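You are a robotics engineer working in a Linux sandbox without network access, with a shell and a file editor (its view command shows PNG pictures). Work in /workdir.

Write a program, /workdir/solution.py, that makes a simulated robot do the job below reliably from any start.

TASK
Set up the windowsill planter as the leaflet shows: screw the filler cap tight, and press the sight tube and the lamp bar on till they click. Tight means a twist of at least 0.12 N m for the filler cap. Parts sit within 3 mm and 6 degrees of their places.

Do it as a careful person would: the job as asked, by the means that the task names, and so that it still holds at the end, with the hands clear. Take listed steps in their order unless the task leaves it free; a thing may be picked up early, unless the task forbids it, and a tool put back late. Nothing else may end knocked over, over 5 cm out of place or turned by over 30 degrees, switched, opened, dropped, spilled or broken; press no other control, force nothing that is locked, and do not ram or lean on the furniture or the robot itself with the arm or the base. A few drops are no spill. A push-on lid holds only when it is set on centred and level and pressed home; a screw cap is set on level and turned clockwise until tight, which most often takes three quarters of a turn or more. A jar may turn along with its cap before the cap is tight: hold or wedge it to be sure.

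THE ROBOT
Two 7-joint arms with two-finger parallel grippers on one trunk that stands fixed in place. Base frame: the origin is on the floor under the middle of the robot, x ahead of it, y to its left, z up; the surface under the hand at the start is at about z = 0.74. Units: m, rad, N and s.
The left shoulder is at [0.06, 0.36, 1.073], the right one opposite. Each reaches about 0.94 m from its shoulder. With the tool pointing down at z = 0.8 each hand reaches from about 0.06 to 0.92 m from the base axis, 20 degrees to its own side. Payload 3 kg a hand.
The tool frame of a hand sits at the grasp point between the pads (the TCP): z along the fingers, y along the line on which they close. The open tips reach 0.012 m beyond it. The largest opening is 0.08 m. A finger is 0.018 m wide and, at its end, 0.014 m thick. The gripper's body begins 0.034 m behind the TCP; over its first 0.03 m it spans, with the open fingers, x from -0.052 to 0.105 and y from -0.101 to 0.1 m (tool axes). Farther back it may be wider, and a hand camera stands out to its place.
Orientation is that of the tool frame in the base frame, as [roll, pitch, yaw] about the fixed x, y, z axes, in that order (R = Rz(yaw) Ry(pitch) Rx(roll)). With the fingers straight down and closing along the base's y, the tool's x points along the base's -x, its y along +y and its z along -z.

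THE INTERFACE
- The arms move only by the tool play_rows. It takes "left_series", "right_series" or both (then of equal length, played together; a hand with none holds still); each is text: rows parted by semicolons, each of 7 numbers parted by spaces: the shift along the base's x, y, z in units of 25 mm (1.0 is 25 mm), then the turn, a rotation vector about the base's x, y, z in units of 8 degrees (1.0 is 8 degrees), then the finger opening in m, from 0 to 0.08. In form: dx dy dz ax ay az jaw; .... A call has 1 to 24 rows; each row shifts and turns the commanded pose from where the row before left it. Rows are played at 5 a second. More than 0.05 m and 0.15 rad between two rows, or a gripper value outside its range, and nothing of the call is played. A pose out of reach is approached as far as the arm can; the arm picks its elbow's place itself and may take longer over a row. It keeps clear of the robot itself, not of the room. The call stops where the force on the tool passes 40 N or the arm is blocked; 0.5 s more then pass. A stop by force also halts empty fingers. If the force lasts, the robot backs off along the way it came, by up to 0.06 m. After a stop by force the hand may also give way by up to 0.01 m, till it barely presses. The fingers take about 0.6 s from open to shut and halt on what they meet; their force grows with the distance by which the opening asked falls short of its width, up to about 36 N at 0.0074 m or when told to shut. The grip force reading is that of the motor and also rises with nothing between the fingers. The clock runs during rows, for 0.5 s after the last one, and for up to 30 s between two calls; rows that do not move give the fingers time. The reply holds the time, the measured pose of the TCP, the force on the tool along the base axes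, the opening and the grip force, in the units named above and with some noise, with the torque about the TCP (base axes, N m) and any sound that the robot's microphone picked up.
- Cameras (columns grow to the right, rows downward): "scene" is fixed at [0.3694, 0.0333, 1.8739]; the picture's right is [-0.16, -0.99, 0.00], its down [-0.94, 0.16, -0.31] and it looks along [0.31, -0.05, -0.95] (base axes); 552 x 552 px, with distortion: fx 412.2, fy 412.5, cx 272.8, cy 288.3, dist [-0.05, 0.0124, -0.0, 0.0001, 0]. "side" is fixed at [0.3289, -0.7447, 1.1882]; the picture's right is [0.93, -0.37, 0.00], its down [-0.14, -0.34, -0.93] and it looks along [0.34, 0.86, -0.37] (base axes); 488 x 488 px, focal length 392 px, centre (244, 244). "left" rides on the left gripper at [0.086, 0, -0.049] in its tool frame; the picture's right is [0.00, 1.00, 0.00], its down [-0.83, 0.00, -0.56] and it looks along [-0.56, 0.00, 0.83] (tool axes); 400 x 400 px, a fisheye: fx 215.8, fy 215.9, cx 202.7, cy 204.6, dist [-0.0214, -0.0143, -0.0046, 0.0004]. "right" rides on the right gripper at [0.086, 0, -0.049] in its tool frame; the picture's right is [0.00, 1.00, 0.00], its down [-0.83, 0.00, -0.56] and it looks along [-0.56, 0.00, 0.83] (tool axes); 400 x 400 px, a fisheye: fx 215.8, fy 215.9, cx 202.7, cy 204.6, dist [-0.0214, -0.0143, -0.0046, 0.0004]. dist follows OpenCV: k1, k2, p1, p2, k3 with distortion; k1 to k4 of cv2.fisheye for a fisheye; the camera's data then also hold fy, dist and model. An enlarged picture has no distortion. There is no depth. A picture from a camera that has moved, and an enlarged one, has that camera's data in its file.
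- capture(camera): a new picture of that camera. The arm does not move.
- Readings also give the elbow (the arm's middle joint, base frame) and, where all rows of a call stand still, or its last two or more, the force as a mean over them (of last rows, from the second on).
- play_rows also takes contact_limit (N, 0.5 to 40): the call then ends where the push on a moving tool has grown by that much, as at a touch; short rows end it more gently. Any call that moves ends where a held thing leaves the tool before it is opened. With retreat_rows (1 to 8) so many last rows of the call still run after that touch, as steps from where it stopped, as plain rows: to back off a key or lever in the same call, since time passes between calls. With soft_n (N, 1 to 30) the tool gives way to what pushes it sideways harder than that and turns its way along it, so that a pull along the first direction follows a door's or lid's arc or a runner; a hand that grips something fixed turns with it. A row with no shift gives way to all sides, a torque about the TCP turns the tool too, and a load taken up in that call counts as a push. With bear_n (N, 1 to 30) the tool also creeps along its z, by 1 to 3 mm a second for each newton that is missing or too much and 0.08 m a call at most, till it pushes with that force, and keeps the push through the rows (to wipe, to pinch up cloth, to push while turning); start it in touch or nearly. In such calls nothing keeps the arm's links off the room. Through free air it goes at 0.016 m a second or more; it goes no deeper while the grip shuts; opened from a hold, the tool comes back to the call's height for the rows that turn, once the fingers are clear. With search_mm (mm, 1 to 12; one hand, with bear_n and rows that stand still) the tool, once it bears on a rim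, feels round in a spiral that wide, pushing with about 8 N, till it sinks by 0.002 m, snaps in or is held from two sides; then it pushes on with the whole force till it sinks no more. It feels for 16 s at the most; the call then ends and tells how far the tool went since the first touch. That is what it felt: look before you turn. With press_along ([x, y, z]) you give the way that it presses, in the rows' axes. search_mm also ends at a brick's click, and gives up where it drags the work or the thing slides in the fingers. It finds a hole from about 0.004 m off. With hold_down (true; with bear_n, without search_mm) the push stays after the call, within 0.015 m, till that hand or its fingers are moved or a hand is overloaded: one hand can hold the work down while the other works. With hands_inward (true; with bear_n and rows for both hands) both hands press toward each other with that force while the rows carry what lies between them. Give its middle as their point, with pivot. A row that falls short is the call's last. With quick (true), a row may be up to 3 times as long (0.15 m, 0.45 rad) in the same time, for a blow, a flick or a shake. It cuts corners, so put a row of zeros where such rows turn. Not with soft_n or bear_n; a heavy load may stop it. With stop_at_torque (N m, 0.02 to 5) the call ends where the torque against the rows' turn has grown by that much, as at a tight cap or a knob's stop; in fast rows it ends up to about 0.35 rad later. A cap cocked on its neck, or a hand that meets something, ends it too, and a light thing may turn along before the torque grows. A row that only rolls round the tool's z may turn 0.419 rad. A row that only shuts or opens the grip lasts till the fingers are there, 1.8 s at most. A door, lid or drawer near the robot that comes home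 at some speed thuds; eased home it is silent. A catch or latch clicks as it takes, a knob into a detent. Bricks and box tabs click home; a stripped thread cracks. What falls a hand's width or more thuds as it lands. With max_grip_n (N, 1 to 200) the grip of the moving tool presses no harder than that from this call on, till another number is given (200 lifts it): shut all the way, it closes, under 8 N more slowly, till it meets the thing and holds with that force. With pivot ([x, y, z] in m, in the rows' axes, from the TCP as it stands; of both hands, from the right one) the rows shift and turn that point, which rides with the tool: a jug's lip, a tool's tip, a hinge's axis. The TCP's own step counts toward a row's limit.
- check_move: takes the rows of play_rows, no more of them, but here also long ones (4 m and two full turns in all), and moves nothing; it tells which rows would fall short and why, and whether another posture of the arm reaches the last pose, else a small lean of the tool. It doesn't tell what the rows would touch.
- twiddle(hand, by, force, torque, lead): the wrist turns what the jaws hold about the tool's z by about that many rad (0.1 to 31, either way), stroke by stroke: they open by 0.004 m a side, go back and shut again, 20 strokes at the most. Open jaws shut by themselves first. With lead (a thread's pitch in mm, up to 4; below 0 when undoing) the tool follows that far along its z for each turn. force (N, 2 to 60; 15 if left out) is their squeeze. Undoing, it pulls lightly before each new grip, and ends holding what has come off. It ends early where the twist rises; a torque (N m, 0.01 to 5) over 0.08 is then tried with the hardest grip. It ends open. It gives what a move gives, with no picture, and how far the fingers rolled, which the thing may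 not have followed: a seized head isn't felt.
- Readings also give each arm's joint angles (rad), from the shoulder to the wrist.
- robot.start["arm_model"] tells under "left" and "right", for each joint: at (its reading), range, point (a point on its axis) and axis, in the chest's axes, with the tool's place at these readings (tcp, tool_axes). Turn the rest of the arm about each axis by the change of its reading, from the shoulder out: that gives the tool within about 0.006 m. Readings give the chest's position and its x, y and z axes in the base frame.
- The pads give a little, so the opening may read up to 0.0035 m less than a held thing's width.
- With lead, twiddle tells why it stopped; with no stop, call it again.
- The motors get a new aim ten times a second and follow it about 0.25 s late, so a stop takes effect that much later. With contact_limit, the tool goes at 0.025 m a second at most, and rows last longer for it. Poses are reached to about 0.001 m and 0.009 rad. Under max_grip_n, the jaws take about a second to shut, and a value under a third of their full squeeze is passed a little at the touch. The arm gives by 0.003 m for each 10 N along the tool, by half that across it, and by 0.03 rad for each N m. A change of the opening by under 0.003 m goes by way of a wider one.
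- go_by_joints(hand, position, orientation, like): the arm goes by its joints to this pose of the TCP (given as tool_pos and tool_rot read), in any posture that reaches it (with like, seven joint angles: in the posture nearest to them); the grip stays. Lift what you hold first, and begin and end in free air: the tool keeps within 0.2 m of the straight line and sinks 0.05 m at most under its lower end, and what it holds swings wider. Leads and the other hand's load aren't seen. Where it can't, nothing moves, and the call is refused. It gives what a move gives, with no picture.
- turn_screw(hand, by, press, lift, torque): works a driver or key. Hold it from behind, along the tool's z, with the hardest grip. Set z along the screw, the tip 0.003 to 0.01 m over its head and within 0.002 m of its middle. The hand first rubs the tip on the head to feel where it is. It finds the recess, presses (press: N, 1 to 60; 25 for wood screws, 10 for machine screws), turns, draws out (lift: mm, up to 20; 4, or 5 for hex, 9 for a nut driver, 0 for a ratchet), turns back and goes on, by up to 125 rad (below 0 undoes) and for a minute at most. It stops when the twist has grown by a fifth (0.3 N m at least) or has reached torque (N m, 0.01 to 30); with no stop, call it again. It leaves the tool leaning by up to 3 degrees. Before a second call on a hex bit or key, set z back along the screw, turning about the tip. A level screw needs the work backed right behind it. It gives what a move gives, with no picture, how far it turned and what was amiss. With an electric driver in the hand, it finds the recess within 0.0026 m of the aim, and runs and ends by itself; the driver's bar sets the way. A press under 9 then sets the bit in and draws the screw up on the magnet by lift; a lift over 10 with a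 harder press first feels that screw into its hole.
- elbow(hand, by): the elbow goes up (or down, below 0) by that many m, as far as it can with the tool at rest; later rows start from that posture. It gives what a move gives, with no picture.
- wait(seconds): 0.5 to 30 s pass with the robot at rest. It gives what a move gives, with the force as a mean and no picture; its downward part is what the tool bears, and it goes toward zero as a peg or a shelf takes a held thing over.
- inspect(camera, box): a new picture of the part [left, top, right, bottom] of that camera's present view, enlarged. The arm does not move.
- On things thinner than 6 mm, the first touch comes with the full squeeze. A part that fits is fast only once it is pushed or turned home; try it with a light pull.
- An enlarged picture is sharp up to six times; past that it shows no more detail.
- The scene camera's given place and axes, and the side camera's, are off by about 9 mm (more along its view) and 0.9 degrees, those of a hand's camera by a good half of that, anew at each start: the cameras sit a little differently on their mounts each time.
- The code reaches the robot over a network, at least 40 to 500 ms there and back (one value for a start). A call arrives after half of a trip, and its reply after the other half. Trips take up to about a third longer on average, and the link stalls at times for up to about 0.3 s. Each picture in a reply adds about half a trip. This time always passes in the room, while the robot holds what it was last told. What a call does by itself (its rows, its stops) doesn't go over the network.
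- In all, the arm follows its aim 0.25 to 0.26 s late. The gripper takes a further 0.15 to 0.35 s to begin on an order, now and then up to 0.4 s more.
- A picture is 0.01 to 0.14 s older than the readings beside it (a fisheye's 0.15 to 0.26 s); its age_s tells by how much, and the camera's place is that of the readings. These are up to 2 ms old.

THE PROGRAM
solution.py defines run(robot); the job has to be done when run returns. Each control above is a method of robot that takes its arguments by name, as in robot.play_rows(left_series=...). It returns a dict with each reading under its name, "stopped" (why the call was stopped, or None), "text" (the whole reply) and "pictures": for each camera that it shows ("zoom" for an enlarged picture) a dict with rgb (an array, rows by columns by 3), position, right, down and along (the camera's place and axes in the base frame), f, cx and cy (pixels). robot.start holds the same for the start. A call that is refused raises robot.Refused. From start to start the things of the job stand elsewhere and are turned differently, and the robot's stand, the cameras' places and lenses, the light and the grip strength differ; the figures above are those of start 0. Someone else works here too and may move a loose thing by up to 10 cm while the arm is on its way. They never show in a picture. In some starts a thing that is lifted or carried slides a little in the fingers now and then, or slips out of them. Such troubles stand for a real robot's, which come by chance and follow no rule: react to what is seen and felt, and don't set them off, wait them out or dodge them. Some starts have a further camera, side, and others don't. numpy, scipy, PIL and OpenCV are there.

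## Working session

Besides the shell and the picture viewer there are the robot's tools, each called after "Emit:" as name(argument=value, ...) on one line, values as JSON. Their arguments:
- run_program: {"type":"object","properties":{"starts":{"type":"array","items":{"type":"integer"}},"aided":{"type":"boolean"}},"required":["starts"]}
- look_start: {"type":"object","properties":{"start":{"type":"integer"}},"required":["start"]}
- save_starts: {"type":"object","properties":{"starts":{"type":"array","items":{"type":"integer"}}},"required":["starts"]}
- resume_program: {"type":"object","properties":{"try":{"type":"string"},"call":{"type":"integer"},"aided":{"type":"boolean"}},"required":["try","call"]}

Start 0 reads:
time_s: 0.0
left_tool_pos: [0.5802, 0.3474, 1.003]
left_tool_rot: [-3.142, 0.0, 3.142]
left_ft_force: [1.0, -0.7, 0.2]
left_moment: [0.01, -0.04, 0.02]
left_grip_width: 0.0798
left_finger_force: 0.1
left_joint angles: [0.03, 0.002, -0.005, 2.253, 0.0, 0.887, 0.024]
left_elbow: [0.1419, 0.3607, 1.3896]
right_tool_pos: [0.6207, -0.2011, 1.0533]
right_tool_rot: [-3.141, 0.0, -3.141]
right_ft_force: [-0.4, -0.4, -0.4]
right_moment: [-0.01, 0.01, 0.0]
right_grip_width: 0.0798
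right_finger_force: 0.0
right_joint angles: [0.201, 0.12, 0.079, 1.963, -0.01, 1.058, 0.283]
right_elbow: [0.1764, -0.3307, 1.3766]
chest position: [-0.0001, 0.0, 1.073]
chest axes: [[1.0, 0.0, 0.0], [0.0, 1.0, 0.0], [0.0, 0.0, 1.0]]
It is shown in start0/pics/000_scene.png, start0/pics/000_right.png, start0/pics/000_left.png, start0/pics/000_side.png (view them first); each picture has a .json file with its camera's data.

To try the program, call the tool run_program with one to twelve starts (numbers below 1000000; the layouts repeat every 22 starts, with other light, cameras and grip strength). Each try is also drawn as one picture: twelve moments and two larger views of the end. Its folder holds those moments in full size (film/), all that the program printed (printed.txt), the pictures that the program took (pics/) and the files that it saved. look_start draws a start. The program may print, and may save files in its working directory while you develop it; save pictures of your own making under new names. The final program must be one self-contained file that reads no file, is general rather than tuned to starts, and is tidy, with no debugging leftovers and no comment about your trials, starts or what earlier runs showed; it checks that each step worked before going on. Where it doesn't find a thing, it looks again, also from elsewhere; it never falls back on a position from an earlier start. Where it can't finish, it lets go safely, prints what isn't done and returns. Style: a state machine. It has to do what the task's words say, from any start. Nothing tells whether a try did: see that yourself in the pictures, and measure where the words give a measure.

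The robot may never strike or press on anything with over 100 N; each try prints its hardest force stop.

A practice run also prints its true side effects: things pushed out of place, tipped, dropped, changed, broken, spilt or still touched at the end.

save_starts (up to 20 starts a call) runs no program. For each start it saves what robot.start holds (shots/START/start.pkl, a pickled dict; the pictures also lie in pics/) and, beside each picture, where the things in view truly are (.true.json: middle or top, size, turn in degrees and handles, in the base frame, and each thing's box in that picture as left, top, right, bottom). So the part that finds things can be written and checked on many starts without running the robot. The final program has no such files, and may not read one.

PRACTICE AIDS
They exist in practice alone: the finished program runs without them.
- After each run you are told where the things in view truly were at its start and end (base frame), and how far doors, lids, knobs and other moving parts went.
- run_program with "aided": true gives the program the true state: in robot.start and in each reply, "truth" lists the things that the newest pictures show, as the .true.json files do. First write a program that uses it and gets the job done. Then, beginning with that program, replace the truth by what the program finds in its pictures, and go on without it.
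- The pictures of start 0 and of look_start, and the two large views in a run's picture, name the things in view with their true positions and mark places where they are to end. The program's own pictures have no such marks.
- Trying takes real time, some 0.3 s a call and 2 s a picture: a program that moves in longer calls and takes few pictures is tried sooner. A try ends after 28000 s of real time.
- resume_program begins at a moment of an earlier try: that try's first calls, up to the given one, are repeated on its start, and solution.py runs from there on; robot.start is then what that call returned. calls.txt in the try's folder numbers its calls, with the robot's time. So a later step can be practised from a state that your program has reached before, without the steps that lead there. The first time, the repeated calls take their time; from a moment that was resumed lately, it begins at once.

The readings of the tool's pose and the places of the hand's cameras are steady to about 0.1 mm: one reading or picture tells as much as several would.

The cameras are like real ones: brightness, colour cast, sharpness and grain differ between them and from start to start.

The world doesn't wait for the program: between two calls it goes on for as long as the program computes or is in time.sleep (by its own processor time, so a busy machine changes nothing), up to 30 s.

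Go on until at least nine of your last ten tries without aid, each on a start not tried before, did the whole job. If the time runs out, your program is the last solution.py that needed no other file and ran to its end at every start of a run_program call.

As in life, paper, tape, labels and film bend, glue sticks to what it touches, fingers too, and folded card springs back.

```bash
cd /workdir; ls -laR . | head -50; cat start0/pics/*.json; nproc; free -g
```

```text
.:
total 16
drwxr-xr-x  4 agent agent 4096 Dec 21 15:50 .
drwxr-xr-x 22 root  root  4096 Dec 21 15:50 ..
drwxr-xr-x  2 agent agent 4096 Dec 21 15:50 pics
drwxr-xr-x  3 agent agent 4096 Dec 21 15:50 start0

./pics:
total 8
drwxr-xr-x 2 agent agent 4096 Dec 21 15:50 .
drwxr-xr-x 4 agent agent 4096 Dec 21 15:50 ..

./start0:
total 12
drwxr-xr-x 3 agent agent 4096 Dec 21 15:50 .
drwxr-xr-x 4 agent agent 4096 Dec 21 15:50 ..
drwxr-xr-x 2 agent agent 4096 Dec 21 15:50 pics

./start0/pics:
total 1160
drwxr-xr-x 2 agent agent   4096 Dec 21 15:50 .
drwxr-xr-x 3 agent agent   4096 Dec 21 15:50 ..
-rw-r--r-- 1 agent agent    275 Jan  1  1970 000_left.json
-rw-r--r-- 1 agent agent 206510 Jan  1  1970 000_left.png
-rw-r--r-- 1 agent agent    272 Jan  1  1970 000_right.json
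-rw-r--r-- 1 agent agent 219561 Jan  1  1970 000_right.png
-rw-r--r-- 1 agent agent    273 Jan  1  1970 000_scene.json
-rw-r--r-- 1 agent agent 389610 Jan  1  1970 000_scene.png
-rw-r--r-- 1 agent agent    199 Jan  1  1970 000_side.json
-rw-r--r-- 1 agent agent 337430 Jan  1  1970 000_side.png
{"position": [0.4943, 0.3472, 1.0517], "right": [-0.0003, 1.0, -0.0005], "down": [0.8271, 0.0005, 0.5621], "along": [0.5621, -0.0002, -0.8271], "f": 215.8, "cx": 202.7, "cy": 204.6, "fy": 215.9, "dist": [-0.0214, -0.0143, -0.0046, 0.0004], "model": "fisheye", "age_s": 0.232}{"position": [0.5334, -0.2017, 1.1024], "right": [-0.0004, 1.0, -0.0], "down": [0.8269, 0.0002, 0.5623], "along": [0.5623, 0.0002, -0.8269], "f": 215.8, "cx": 202.7, "cy": 204.6, "fy": 215.9, "dist": [-0.0214, -0.0143, -0.0046, 0.0004], "model": "fisheye", "age_s": 0.226}{"position": [0.3694, 0.0333, 1.8739], "right": [-0.1639, -0.9865, 0.0], "down": [-0.9363, 0.1556, -0.3148], "along": [0.3105, -0.0516, -0.9492], "f": 412.2, "cx": 272.8, "cy": 288.3, "fy": 412.5, "dist": [-0.05, 0.0124, -0.0, 0.0001, 0], "model": "radial", "age_s": 0.042}{"position": [0.3289, -0.7447, 1.1882], "right": [0.9286, -0.3711, 0.0], "down": [-0.1371, -0.3431, -0.9293], "along": [0.3448, 0.8629, -0.3694], "f": 391.8, "cx": 244.0, "cy": 244.0, "age_s": 0.042}2
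               total        used        free      shared  buff/cache   available
Mem:               3           0           3           0           0           3
Swap:              0           0           0
```

View /workdir/start0/pics/000_scene.png

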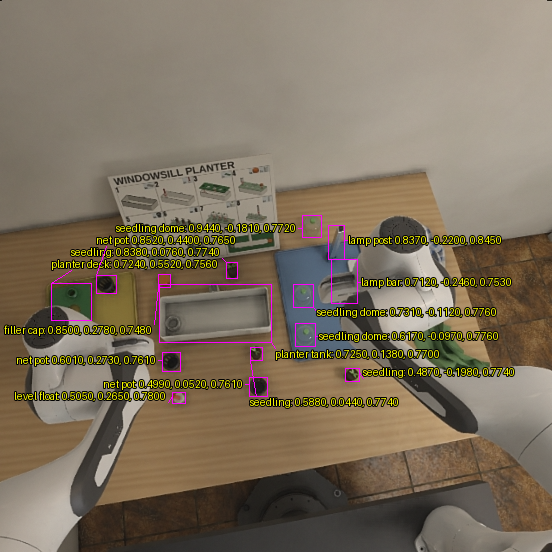

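View /workdir/start0/pics/000_right.png

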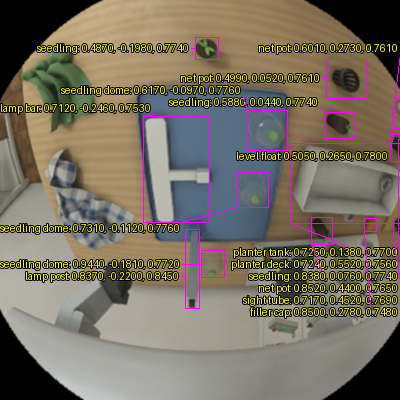

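View /workdir/start0/pics/000_left.png

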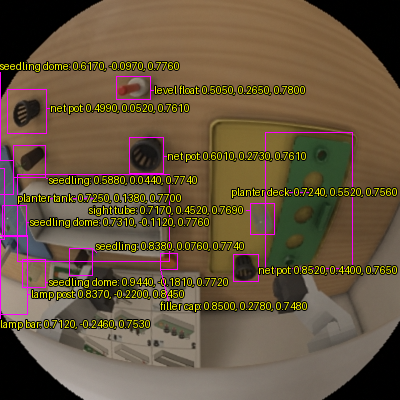

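View /workdir/start0/pics/000_side.png

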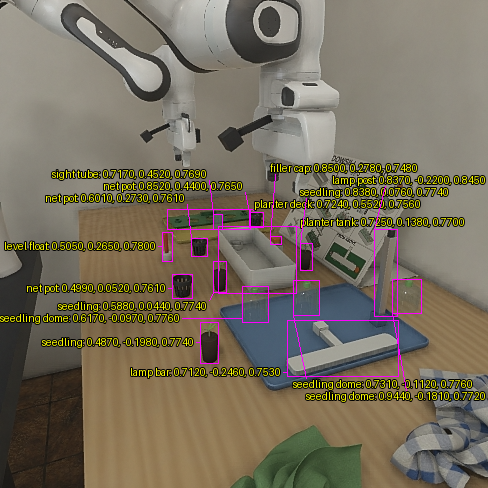

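```bash
cd /workdir; cat > solution.py <<'E'
import numpy as np, pickle
from PIL import Image
def run(robot):
    s=robot.start
    print({k:(v if k not in('pictures','text') else None) for k,v in s.items()})
    print(s['text'])
    for i,b in enumerate([[100,130,290,270],[105,160,200,255],[190,150,285,245],[190,190,285,285],[150,260,280,360]]):
        r=robot.inspect(camera='scene',box=b)
        print(r['text'], {k:v for k,v in r['pictures']['zoom'].items() if k!='rgb'}, r['pictures']['zoom']['rgb'].shape)
E
python -c "import cv2,scipy,numpy,sys;print(cv2.__version__,scipy.__version__,numpy.__version__,sys.version)"; pip list 2>/dev/null
```

```text
4.12.0 1.16.1 2.3.5 3.13.15 (main, Aug  5 2026, 12:25:43) [GCC 15.3.0]
```

Emit:
run_program(starts=[0], aided=true)

```text
start 0: the program ran to its end; ended at 1 s after 5 calls; force stops 0; side effects: none; picture: runs/001_start0/film.png
truly, at the start (base frame, m): planter tank middle [0.725, 0.138, 0.77], turned -94.0 degrees; level float middle [0.505, 0.265, 0.78], turned -18.0 degrees; planter deck middle [0.724, 0.552, 0.756], turned 0.0 degrees; net pot middle [0.499, 0.052, 0.761], turned 93.0 degrees; seedling middle [0.588, 0.044, 0.774], turned -146.0 degrees; seedling dome middle [0.617, -0.097, 0.776], turned -90.0 degrees; net pot middle [0.601, 0.273, 0.761], turned 10.0 degrees; seedling middle [0.838, 0.076, 0.774], turned 98.0 degrees; seedling dome middle [0.731, -0.112, 0.776], turned 16.0 degrees; net pot middle [0.852, 0.44, 0.765], turned -151.0 degrees; seedling middle [0.487, -0.198, 0.774], turned 33.0 degrees; seedling dome middle [0.944, -0.181, 0.772], turned -31.0 degrees; lamp post middle [0.837, -0.22, 0.845], turned -90.0 degrees; sight tube middle [0.717, 0.452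, 0.769], turned 141.0 degrees; filler cap middle [0.85, 0.278, 0.748], turned 71.0 degrees; lamp bar middle [0.712, -0.246, 0.753], turned 0.0 degrees
truly, at the end (base frame, m): planter tank middle [0.725, 0.138, 0.77], turned -94.0 degrees; level float middle [0.505, 0.265, 0.78], turned -18.0 degrees; planter deck middle [0.724, 0.552, 0.756], turned 0.0 degrees; net pot middle [0.499, 0.052, 0.761], turned 93.0 degrees; seedling middle [0.588, 0.044, 0.774], turned -146.0 degrees; seedling dome middle [0.617, -0.097, 0.776], turned -90.0 degrees; net pot middle [0.601, 0.273, 0.761], turned 10.0 degrees; seedling middle [0.838, 0.076, 0.774], turned 98.0 degrees; seedling dome middle [0.731, -0.112, 0.776], turned 16.0 degrees; net pot middle [0.852, 0.44, 0.765], turned -151.0 degrees; seedling middle [0.487, -0.198, 0.774], turned 33.0 degrees; seedling dome middle [0.944, -0.181, 0.772], turned -31.0 degrees; lamp post middle [0.837, -0.22, 0.845], turned -90.0 degrees; sight tube middle [0.717, 0.452, 0.769], turned 141.0 degrees; filler cap middle [0.85, 0.278, 0.748], turned 71.0 degrees; lamp bar middle [0.712, -0.246, 0.753], turned 0.0 degrees
0], [-0.1991, 0.98, 0.0], [0.1174, 0.0239, 0.9928], [-0.2746, 0.9615, 0.0094], [0.8368, 0.2438, -0.4903], [-0.2797, 0.9601, 0.0], [0.0, 0.0, -1.0]], 'slides': [False, False, False, False, False, False, False], 'tcp': [0.6207, -0.2012, -0.0195], 'tool_axes': [[-1.0, 0.0, 0.0], [0.0, 1.0, 0.0], [0.0, 0.0, -1.0]]}}}
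time_s: 0.0
left_tool_pos: [0.5802, 0.3474, 1.003]
left_tool_rot: [-3.142, 0.0, 3.142]
left_ft_force: [1.0, -0.7, 0.2]
left_moment: [0.01, -0.04, 0.02]
left_grip_width: 0.0798
left_finger_force: 0.1
left_joint angles: [0.03, 0.002, -0.005, 2.253, 0.0, 0.887, 0.024]
left_elbow: [0.1419, 0.3607, 1.3896]
right_tool_pos: [0.6207, -0.2011, 1.0533]
right_tool_rot: [-3.141, 0.0, -3.141]
right_ft_force: [-0.4, -0.4, -0.4]
right_moment: [-0.01, 0.01, 0.0]
right_grip_width: 0.0798
right_finger_force: 0.0
right_joint angles: [0.201, 0.12, 0.079, 1.963, -0.01, 1.058, 0.283]
right_elbow: [0.1764, -0.3307, 1.3766]
chest position: [-0.0001, 0.0, 1.073]
chest axes: [[1.0, 0.0, 0.0], [0.0, 1.0, 0.0], [0.0, 0.0, 1.0]]
2.86 times; it has an f, cx and cy of its own {'position': array([0.3694, 0.0333, 1.8739]), 'right': array([-0.1639, -0.9865,  0.    ]), 'down': array([-0.9363,  0.1556, -0.3148]), 'along': array([ 0.3105, -0.0516, -0.9492]), 'f': 1180.0, 'cx': 502.3, 'cy': 532.0, 'age_s': 0.033} (552, 552, 3)
5.69 times; it has an f, cx and cy of its own {'position': array([0.3694, 0.0333, 1.8739]), 'right': array([-0.1639, -0.9865,  0.    ]), 'down': array([-0.9363,  0.1556, -0.3148]), 'along': array([ 0.3105, -0.0516, -0.9492]), 'f': 2345.2, 'cx': 966.8, 'cy': 740.0, 'age_s': 0.029} (552, 552, 3)
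5.76 times; it has an f, cx and cy of its own {'position': array([0.3694, 0.0333, 1.8739]), 'right': array([-0.1639, -0.9865,  0.    ]), 'down': array([-0.9363,  0.1556, -0.3148]), 'along': array([ 0.3105, -0.0516, -0.9492]), 'f': 2372.9, 'cx': 480.7, 'cy': 801.3, 'age_s': 0.026} (552, 552, 3)
5.78 times; it has an f, cx and cy of its own {'position': array([0.3694, 0.0333, 1.8739]), 'right': array([-0.1639, -0.9865,  0.    ]), 'down': array([-0.9363,  0.1556, -0.3148]), 'along': array([ 0.3105, -0.0516, -0.9492]), 'f': 2383.7, 'cx': 481.0, 'cy': 570.8, 'age_s': 0.023} (552, 552, 3)
4.22 times; it has an f, cx and cy of its own {'position': array([0.3694, 0.0333, 1.8739]), 'right': array([-0.1639, -0.9865,  0.    ]), 'down': array([-0.9363,  0.1556, -0.3148]), 'along': array([ 0.3105, -0.0516, -0.9492]), 'f': 1739.8, 'cx': 521.4, 'cy': 183.9, 'age_s': 0.053} (552, 552, 3)
```

Emit:
save_starts(starts=[0,1,2,3,4,5,6,7,8,9,10])

```text
shots/0: start.pkl, pics/000_scene.true.json, pics/000_right.true.json, pics/000_left.true.json, pics/000_side.true.json
shots/1: start.pkl, pics/000_scene.true.json, pics/000_right.true.json, pics/000_left.true.json, pics/000_side.true.json
shots/2: start.pkl, pics/000_scene.true.json, pics/000_right.true.json, pics/000_left.true.json, pics/000_side.true.json
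shots/3: start.pkl, pics/000_scene.true.json, pics/000_right.true.json, pics/000_left.true.json, pics/000_side.true.json
shots/4: start.pkl, pics/000_scene.true.json, pics/000_right.true.json, pics/000_left.true.json, pics/000_side.true.json
shots/5: start.pkl, pics/000_scene.true.json, pics/000_right.true.json, pics/000_left.true.json, pics/000_side.true.json
shots/6: start.pkl, pics/000_scene.true.json, pics/000_right.true.json, pics/000_left.true.json, pics/000_side.true.json
shots/7: start.pkl, pics/000_scene.true.json, pics/000_right.true.json, pics/000_left.true.json, pics/000_side.true.json
shots/8: start.pkl, pics/000_scene.true.json, pics/000_right.true.json, pics/000_left.true.json, pics/000_side.true.json
shots/9: start.pkl, pics/000_scene.true.json, pics/000_right.true.json, pics/000_left.true.json, pics/000_side.true.json
shots/10: start.pkl, pics/000_scene.true.json, pics/000_right.true.json, pics/000_left.true.json, pics/000_side.true.json
```

```bash
cd /workdir; ls -R runs/001_start0 shots/0; cat runs/001_start0/printed.txt | head -c 9000; cat shots/0/pics/000_scene.true.json
```

```text
runs/001_start0:
calls.txt
film
film.png
pics
printed.txt
solution.py

runs/001_start0/film:
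00_0s.png
01_0s.png
02_0s.png
03_0s.png
04_0s.png
05_0s.png
06_1s.png
07_1s.png
08_1s.png
09_1s.png
10_1s.png
11_1s.png

runs/001_start0/pics:
000_left.json
000_left.png
000_right.json
000_right.png
000_scene.json
000_scene.png
000_side.json
000_side.png
001_zoom.json
001_zoom.png
002_zoom.json
002_zoom.png
003_zoom.json
003_zoom.png
004_zoom.json
004_zoom.png
005_zoom.json
005_zoom.png

shots/0:
pics
start.pkl

shots/0/pics:
000_left.json
000_left.png
000_left.true.json
000_right.json
000_right.png
000_right.true.json
000_scene.json
000_scene.png
000_scene.true.json
000_side.json
000_side.png
000_side.true.json
{'stopped': None, 'text': None, 'time_s': 0.0, 'left_tool_pos': [0.5802, 0.3474, 1.003], 'left_tool_rot': [-3.142, 0.0, 3.142], 'left_ft_force': [1.0, -0.7, 0.2], 'left_moment': [0.01, -0.04, 0.02], 'left_grip_width': 0.0798, 'left_finger_force': 0.1, 'left_joint angles': [0.03, 0.002, -0.005, 2.253, 0.0, 0.887, 0.024], 'left_elbow': [0.1419, 0.3607, 1.3896], 'right_tool_pos': [0.6207, -0.2011, 1.0533], 'right_tool_rot': [-3.141, 0.0, -3.141], 'right_ft_force': [-0.4, -0.4, -0.4], 'right_moment': [-0.01, 0.01, 0.0], 'right_grip_width': 0.0798, 'right_finger_force': 0.0, 'right_joint angles': [0.201, 0.12, 0.079, 1.963, -0.01, 1.058, 0.283], 'right_elbow': [0.1764, -0.3307, 1.3766], 'chest position': [-0.0001, 0.0, 1.073], 'chest axes': [[1.0, 0.0, 0.0], [0.0, 1.0, 0.0], [0.0, 0.0, 1.0]], 'truth': [{'name': 'planter tank', 'centre': [0.725, 0.138, 0.77], 'size': [0.3, 0.141, 0.061], 'yaw': -94.0, 'tilt': 0, 'foot_top_z': [0.74, 0.801]}, {'name': 'level float', 'centre': [0.505, 0.265, 0.78], 'size': [0.028, 0.028, 0.08], 'yaw': -18.0, 'tilt': 0, 'foot_top_z': [0.74, 0.82]}, {'name': 'planter deck', 'centre': [0.724, 0.552, 0.756], 'size': [0.3, 0.116, 0.024], 'yaw':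 0.0, 'tilt': 0, 'foot_top_z': [0.744, 0.768]}, {'name': 'net pot', 'centre': [0.499, 0.052, 0.761], 'size': [0.047, 0.047, 0.042], 'yaw': 93.0, 'tilt': 0, 'foot_top_z': [0.74, 0.782]}, {'name': 'seedling', 'centre': [0.588, 0.044, 0.774], 'size': [0.031, 0.031, 0.068], 'yaw': -146.0, 'tilt': 0, 'foot_top_z': [0.74, 0.808]}, {'name': 'seedling dome', 'centre': [0.617, -0.097, 0.776], 'size': [0.055, 0.055, 0.064], 'yaw': -90.0, 'tilt': 0, 'foot_top_z': [0.744, 0.808]}, {'name': 'net pot', 'centre': [0.601, 0.273, 0.761], 'size': [0.047, 0.047, 0.042], 'yaw': 10.0, 'tilt': 0, 'foot_top_z': [0.74, 0.782]}, {'name': 'seedling', 'centre': [0.838, 0.076, 0.774], 'size': [0.031, 0.031, 0.068], 'yaw': 98.0, 'tilt': 0, 'foot_top_z': [0.74, 0.808]}, {'name': 'seedling dome', 'centre': [0.731, -0.112, 0.776], 'size': [0.055, 0.055, 0.064], 'yaw': 16.0, 'tilt': 0, 'foot_top_z': [0.744, 0.808]}, {'name': 'net pot', 'centre': [0.852, 0.44, 0.765], 'size': [0.047, 0.047, 0.042], 'yaw': -151.0, 'tilt': 0, 'foot_top_z': [0.744, 0.786]}, {'name': 'seedling', 'centre': [0.487, -0.198, 0.774], 'size': [0.031, 0.031, 0.068], 'yaw': 33.0, 'tilt': 0, 'foot_top_z': [0.74, 0.808]}, {'name': 'seedling dome', 'centre': [0.944, -0.181, 0.772], 'size': [0.055, 0.055, 0.064], 'yaw': -31.0, 'tilt': 0, 'foot_top_z': [0.74, 0.804]}, {'name': 'lamp post', 'centre': [0.837, -0.22, 0.845], 'size': [0.016, 0.016, 0.203], 'yaw': -90.0, 'tilt': 0, 'foot_top_z': [0.744, 0.947]}, {'name': 'sight tube', 'centre': [0.717, 0.452, 0.769], 'size': [0.03, 0.03, 0.05], 'yaw': 141.0, 'tilt': 0, 'foot_top_z': [0.744, 0.794]}, {'name': 'filler cap', 'centre': [0.85, 0.278, 0.748], 'size': [0.036, 0.036, 0.016], 'yaw': 71.0, 'tilt': 0, 'foot_top_z': [0.74, 0.756]}, {'name': 'lamp bar', 'centre': [0.712, -0.246, 0.753], 'size':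 [0.22, 0.109, 0.018], 'yaw': 0.0, 'tilt': 0, 'foot_top_z': [0.744, 0.762]}], 'pictures': None, 'arm_model': {'left': {'at': [0.02967, 0.0014, -0.00506, 2.25409, 0.0, 0.88628, 0.02443], 'range': [[-2.86234, 2.86234], [-1.72788, 1.72788], [-2.86234, 2.86234], [0.10472, 3.03687], [-2.86234, 2.86234], [-0.57596, 3.12414], [-3.64774, 2.07694]], 'point': [[0.06, 0.36, 0.0], [0.06, 0.36, 0.0], [0.0604, 0.36, 0.316], [0.1429, 0.358, 0.3159], [0.4924, 0.3494, 0.137], [0.4924, 0.3494, 0.137], [0.5804, 0.3472, 0.03]], 'axis': [[0.0, 0.0, -1.0], [0.0297, 0.9996, 0.0], [-0.0013, 0.0, -1.0], [0.0246, 0.9997, 0.0], [-0.7745, 0.019, 0.6323], [0.0246, 0.9997, 0.0], [0.0001, 0.0, 1.0]], 'slides': [False, False, False, False, False, False, False], 'tcp': [0.5804, 0.3472, -0.07], 'tool_axes': [[-1.0, 0.0001, 0.0001], [0.0001, 1.0, 0.0], [-0.0001, 0.0, -1.0]]}, 'right': {'at': [0.20036, 0.12008, 0.07837, 1.9635, -0.01065, 1.05837, 0.28344], 'range': [[-2.86234, 2.86234], [-1.72788, 1.72788], [-2.86234, 2.86234], [0.10472, 3.03687], [-2.86234, 2.86234], [-0.57596, 3.12414], [-3.64774, 2.07694]], 'point': [[0.06, -0.36, 0.0], [0.06, -0.36, 0.0], [0.0971, -0.3525, 0.3137], [0.1758, -0.3299, 0.3039], [0.5363, -0.2258, 0.1875], [0.5363, -0.2258, 0.1875], [0.6207, -0.2012, 0.0805]], 'axis': [[0.0, 0.0, 1.0], [-0.1991, 0.98, 0.0], [0.1174, 0.0239, 0.9928], [-0.2746, 0.9615, 0.0094], [0.8368, 0.2438, -0.4903], [-0.2797, 0.9601, 0.0], [0.0, 0.0, -1.0]], 'slides': [False, False, False, False, False, False, False], 'tcp': [0.6207, -0.2012, -0.0195], 'tool_axes': [[-1.0, 0.0, 0.0], [0.0, 1.0, 0.0], [0.0, 0.0, -1.0]]}}}
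time_s: 0.0
left_tool_pos: [0.5802, 0.3474, 1.003]
left_tool_rot: [-3.142, 0.0, 3.142]
left_ft_force: [1.0, -0.7, 0.2]
left_moment: [0.01, -0.04, 0.02]
left_grip_width: 0.0798
left_finger_force: 0.1
left_joint angles: [0.03, 0.002, -0.005, 2.253, 0.0, 0.887, 0.024]
left_elbow: [0.1419, 0.3607, 1.3896]
right_tool_pos: [0.6207, -0.2011, 1.0533]
right_tool_rot: [-3.141, 0.0, -3.141]
right_ft_force: [-0.4, -0.4, -0.4]
right_moment: [-0.01, 0.01, 0.0]
right_grip_width: 0.0798
right_finger_force: 0.0
right_joint angles: [0.201, 0.12, 0.079, 1.963, -0.01, 1.058, 0.283]
right_elbow: [0.1764, -0.3307, 1.3766]
chest position: [-0.0001, 0.0, 1.073]
chest axes: [[1.0, 0.0, 0.0], [0.0, 1.0, 0.0], [0.0, 0.0, 1.0]]
2.86 times; it has an f, cx and cy of its own {'position': array([0.3694, 0.0333, 1.8739]), 'right': array([-0.1639, -0.9865,  0.    ]), 'down': array([-0.9363,  0.1556, -0.3148]), 'along': array([ 0.3105, -0.0516, -0.9492]), 'f': 1180.0, 'cx': 502.3, 'cy': 532.0, 'age_s': 0.033} (552, 552, 3)
5.69 times; it has an f, cx and cy of its own {'position': array([0.3694, 0.0333, 1.8739]), 'right': array([-0.1639, -0.9865,  0.    ]), 'down': array([-0.9363,  0.1556, -0.3148]), 'along': array([ 0.3105, -0.0516, -0.9492]), 'f': 2345.2, 'cx': 966.8, 'cy': 740.0, 'age_s': 0.029} (552, 552, 3)
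5.76 times; it has an f, cx and cy of its own {'position': array([0.3694, 0.0333, 1.8739]), 'right': array([-0.1639, -0.9865,  0.    ]), 'down': array([-0.9363,  0.1556, -0.3148]), 'along': array([ 0.3105, -0.0516, -0.9492]), 'f': 2372.9, 'cx': 480.7, 'cy': 801.3, 'age_s': 0.026} (552, 552, 3)
5.78 times; it has an f, cx and cy of its own {'position': array([0.3694, 0.0333, 1.8739]), 'right': array([-0.1639, -0.9865,  0.    ]), 'down': array([-0.9363,  0.1556, -0.3148]), 'along': array([ 0.3105, -0.0516, -0.9492]), 'f': 2383.7, 'cx': 481.0, 'cy': 570.8, 'age_s': 0.023} (552, 552, 3)
4.22 times; it has an f, cx and cy of its own {'position': array([0.3694, 0.0333, 1.8739]), 'right': array([-0.1639, -0.9865,  0.    ]), 'down': array([-0.9363,  0.1556, -0.3148]), 'along': array([ 0.3105, -0.0516, -0.9492]), 'f': 1739.8, 'cx': 521.4, 'cy': 183.9, 'age_s': 0.053} (552, 552, 3)
{"time_s": 0.0, "things": [{"name": "planter tank", "centre": [0.725, 0.138, 0.77], "size": [0.3, 0.141, 0.061], "yaw": -94.0, "tilt": 0, "foot_top_z": [0.74, 0.801], "box": [159, 284, 271, 342]}, {"name": "level float", "centre": [0.505, 0.265, 0.78], "size": [0.028, 0.028, 0.08], "yaw": -18.0, "tilt": 0, "foot_top_z": [0.74, 0.82], "box": [172, 392, 185, 403]}, {"name": "planter deck", "centre": [0.724, 0.552, 0.756], "size": [0.3, 0.116, 0.024], "yaw": 0.0, "tilt": 0, "foot_top_z": [0.744, 0.768], "box": [51, 283, 91, 320]}, {"name": "net pot", "centre": [0.499, 0.052, 0.761], "size": [0.047, 0.047, 0.042], "yaw": 93.0, "tilt": 0, "foot_top_z": [0.74, 0.782], "box": [249, 377, 267, 396]}, {"name": "seedling", "centre": [0.588, 0.044, 0.774], "size": [0.031, 0.031, 0.068], "yaw": -146.0, "tilt": 0, "foot_top_z": [0.74, 0.808], "box": [250, 347, 262, 360]}, {"name": "seedling dome", "centre": [0.617, -0.097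, 0.776], "size": [0.055, 0.055, 0.064], "yaw": -90.0, "tilt": 0, "foot_top_z": [0.744, 0.808], "box": [295, 323, 315, 346]}, {"name": "net pot", "centre": [0.601, 0.273, 0.761], "size": [0.047, 0.047, 0.042], "yaw": 10.0, "tilt": 0, "foot_top_z": [0.74, 0.782], "box": [162, 352, 180, 371]}, {"name": "seedling", "centre": [0.838, 0.076, 0.774], "size": [0.031, 0.031, 0.068], "yaw": 98.0, "tilt": 0, "foot_top_z": [0.74, 0.808], "box": [226, 262, 237, 278]}, {"name": "seedling dome", "centre": [0.731, -0.112, 0.776], "size": [0.055, 0.055, 0.064], "yaw": 16.0, "tilt": 0, "foot_top_z": [0.744, 0.808], "box": [293, 284, 313, 307]}, {"name": "net pot", "centre": [0.852, 0.44, 0.765], "size": [0.047, 0.047, 0.042], "yaw": -151.0, "tilt": 0, "foot_top_z": [0.744, 0.786], "box": [96, 275, 116, 293]}, {"name": "seedling", "centre": [0.487, -0.198, 0.774], "size": [0.031, 0.031, 0.068], "yaw": 33.0, "tilt": 0, "foot_top_z": [0.74, 0.808], "box": [345, 368, 359, 381]}, {"name": "seedling dome", "centre": [0.944, -0.181, 0.772], "size": [0.055, 0.055, 0.064], "yaw": -31.0, "tilt": 0, "foot_top_z": [0.74, 0.804], "box": [302, 215, 321, 237]}, {"name": "lamp post", "centre": [0.837, -0.22, 0.845], "size": [0.016, 0.016, 0.203], "yaw": -90.0, "tilt": 0, "foot_top_z": [0.744, 0.947], "box": [328, 225, 344, 259]}, {"name": "sight tube", "centre": [0.717, 0.452, 0.769], "size": [0.03, 0.03, 0.05], "yaw": 141.0, "tilt": 0, "foot_top_z": [0.744, 0.794]}, {"name": "filler cap", "centre": [0.85, 0.278, 0.748], "size": [0.036, 0.036, 0.016], "yaw": 71.0, "tilt": 0, "foot_top_z": [0.74, 0.756], "box": [158, 274, 170, 287]}, {"name": "lamp bar", "centre": [0.712, -0.246, 0.753], "size": [0.22, 0.109, 0.018], "yaw": 0.0, "tilt": 0, "foot_top_z": [0.744, 0.762], "box": [331, 259, 357, 303]}]}
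```

View /workdir/runs/001_start0/film.png

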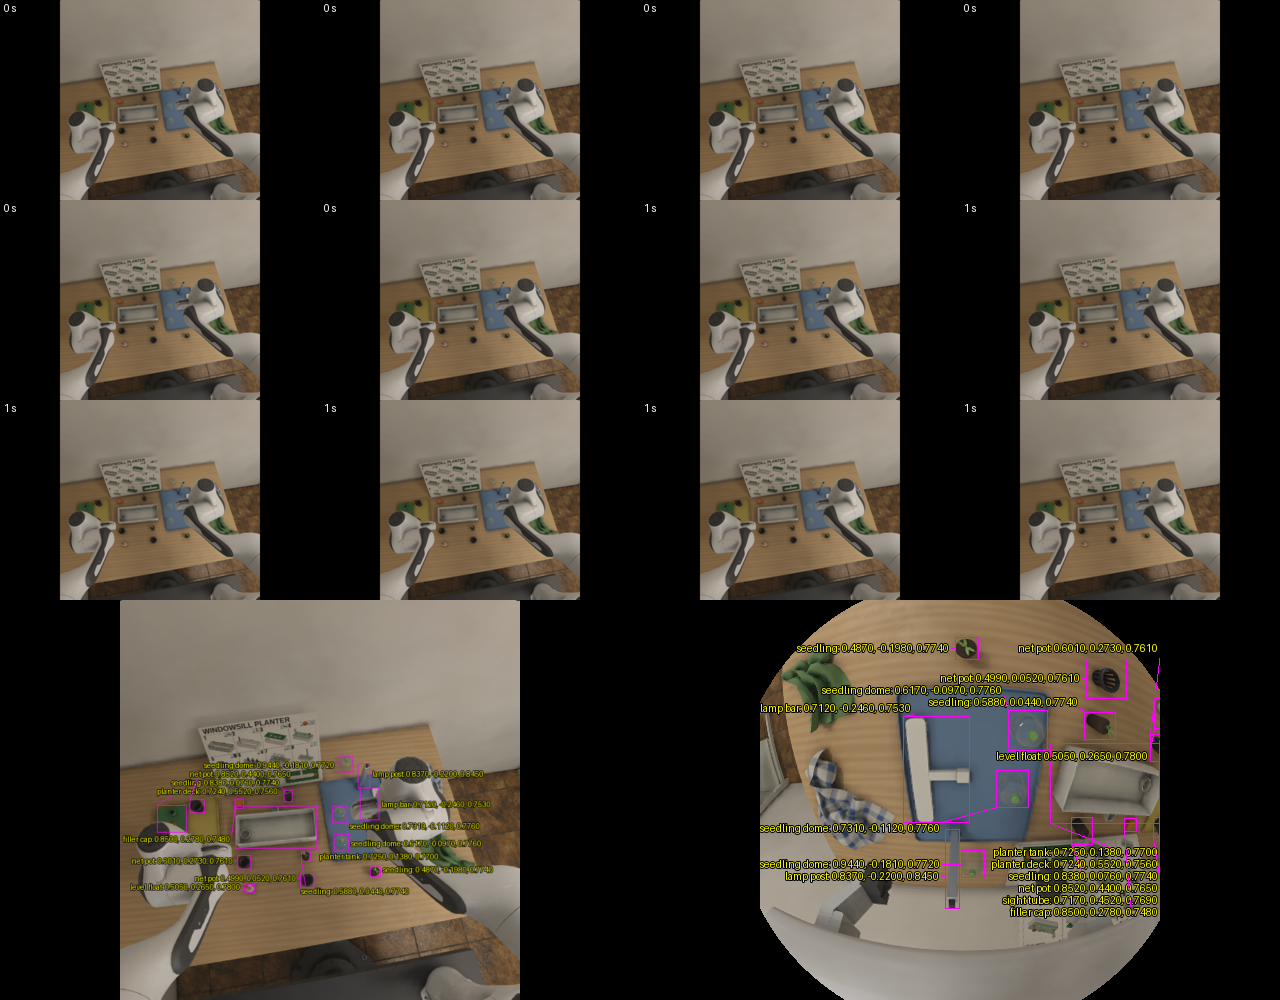

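View /workdir/runs/001_start0/pics/001_zoom.png

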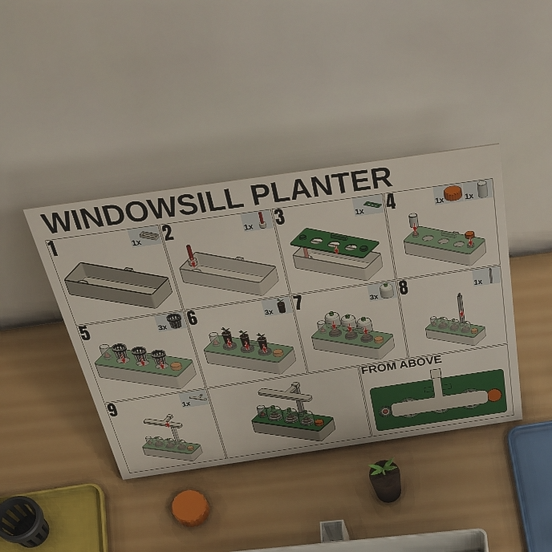

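View /workdir/runs/001_start0/pics/002_zoom.png

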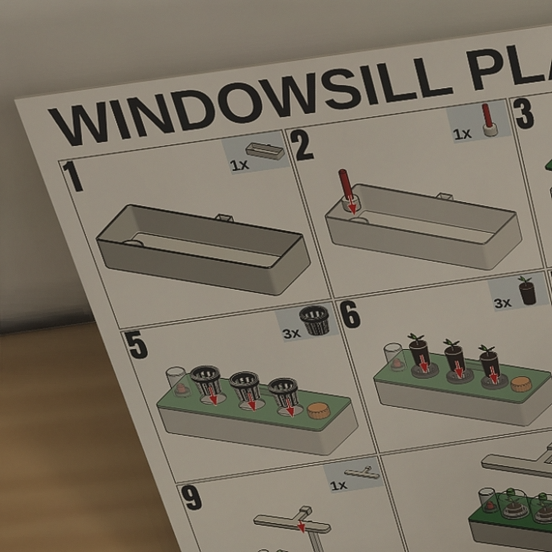

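View /workdir/runs/001_start0/pics/004_zoom.png

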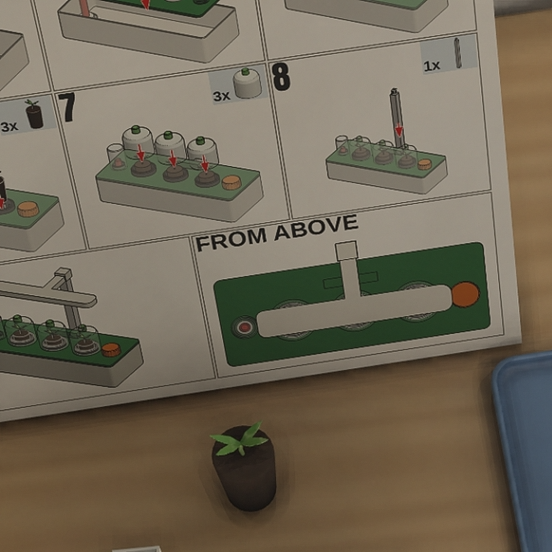

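View /workdir/runs/001_start0/pics/005_zoom.png

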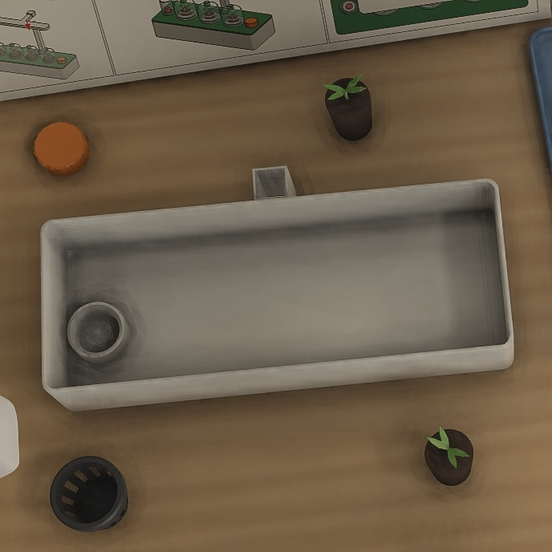

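Emit:
save_starts(starts=[11,12,13,14,15,16,17,18,19,20,21])

```text
shots/11: start.pkl, pics/000_scene.true.json, pics/000_right.true.json, pics/000_left.true.json, pics/000_side.true.json
shots/12: start.pkl, pics/000_scene.true.json, pics/000_right.true.json, pics/000_left.true.json, pics/000_side.true.json
shots/13: start.pkl, pics/000_scene.true.json, pics/000_right.true.json, pics/000_left.true.json, pics/000_side.true.json
shots/14: start.pkl, pics/000_scene.true.json, pics/000_right.true.json, pics/000_left.true.json, pics/000_side.true.json
shots/15: start.pkl, pics/000_scene.true.json, pics/000_right.true.json, pics/000_left.true.json, pics/000_side.true.json
shots/16: start.pkl, pics/000_scene.true.json, pics/000_right.true.json, pics/000_left.true.json, pics/000_side.true.json
shots/17: start.pkl, pics/000_scene.true.json, pics/000_right.true.json, pics/000_left.true.json, pics/000_side.true.json
shots/18: start.pkl, pics/000_scene.true.json, pics/000_right.true.json, pics/000_left.true.json, pics/000_side.true.json
shots/19: start.pkl, pics/000_scene.true.json, pics/000_right.true.json, pics/000_left.true.json, pics/000_side.true.json
shots/20: start.pkl, pics/000_scene.true.json, pics/000_right.true.json, pics/000_left.true.json, pics/000_side.true.json
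shots/21: start.pkl, pics/000_scene.true.json, pics/000_right.true.json, pics/000_left.true.json, pics/000_side.true.json
```

```bash
cd /workdir; mkdir -p tmp; cat > tmp/mont.py <<'E'
import sys,cv2,numpy as np
def mont(files,out,cols=3,size=None,crop=None):
    ims=[]
    for f in files:
        im=cv2.imread(f) if isinstance(f,str) else f
        if crop: im=im[crop[1]:crop[3],crop[0]:crop[2]]
        if size: im=cv2.resize(im,(size,int(size*im.shape[0]/im.shape[1])),interpolation=cv2.INTER_CUBIC if size>im.shape[1] else cv2.INTER_AREA)
        ims.append(im)
    h=max(i.shape[0] for i in ims); w=max(i.shape[1] for i in ims)
    rows=(len(ims)+cols-1)//cols
    M=np.zeros((rows*h,cols*w,3),np.uint8)
    for k,i in enumerate(ims):
        M[k//cols*h:k//cols*h+i.shape[0],k%cols*w:k%cols*w+i.shape[1]]=i
    cv2.imwrite(out,M)
if __name__=='__main__':
    mont(sys.argv[4:],sys.argv[1],int(sys.argv[2]),int(sys.argv[3]) or None)
E
python tmp/mont.py tmp/m1.png 3 0 shots/{1,2,3,4,5,6}/pics/000_scene.png; python tmp/mont.py tmp/m2.png 3 0 shots/{7,8,9,10,0}/pics/000_scene.png; ls shots/*/pics/*side.png
```

```text
shots/0/pics/000_side.png
shots/1/pics/000_side.png
shots/10/pics/000_side.png
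shots/11/pics/000_side.png
shots/12/pics/000_side.png
shots/13/pics/000_side.png
shots/14/pics/000_side.png
shots/15/pics/000_side.png
shots/16/pics/000_side.png
shots/17/pics/000_side.png
shots/18/pics/000_side.png
shots/19/pics/000_side.png
shots/2/pics/000_side.png
shots/20/pics/000_side.png
shots/21/pics/000_side.png
shots/3/pics/000_side.png
shots/4/pics/000_side.png
shots/5/pics/000_side.png
shots/6/pics/000_side.png
shots/7/pics/000_side.png
shots/8/pics/000_side.png
shots/9/pics/000_side.png
```

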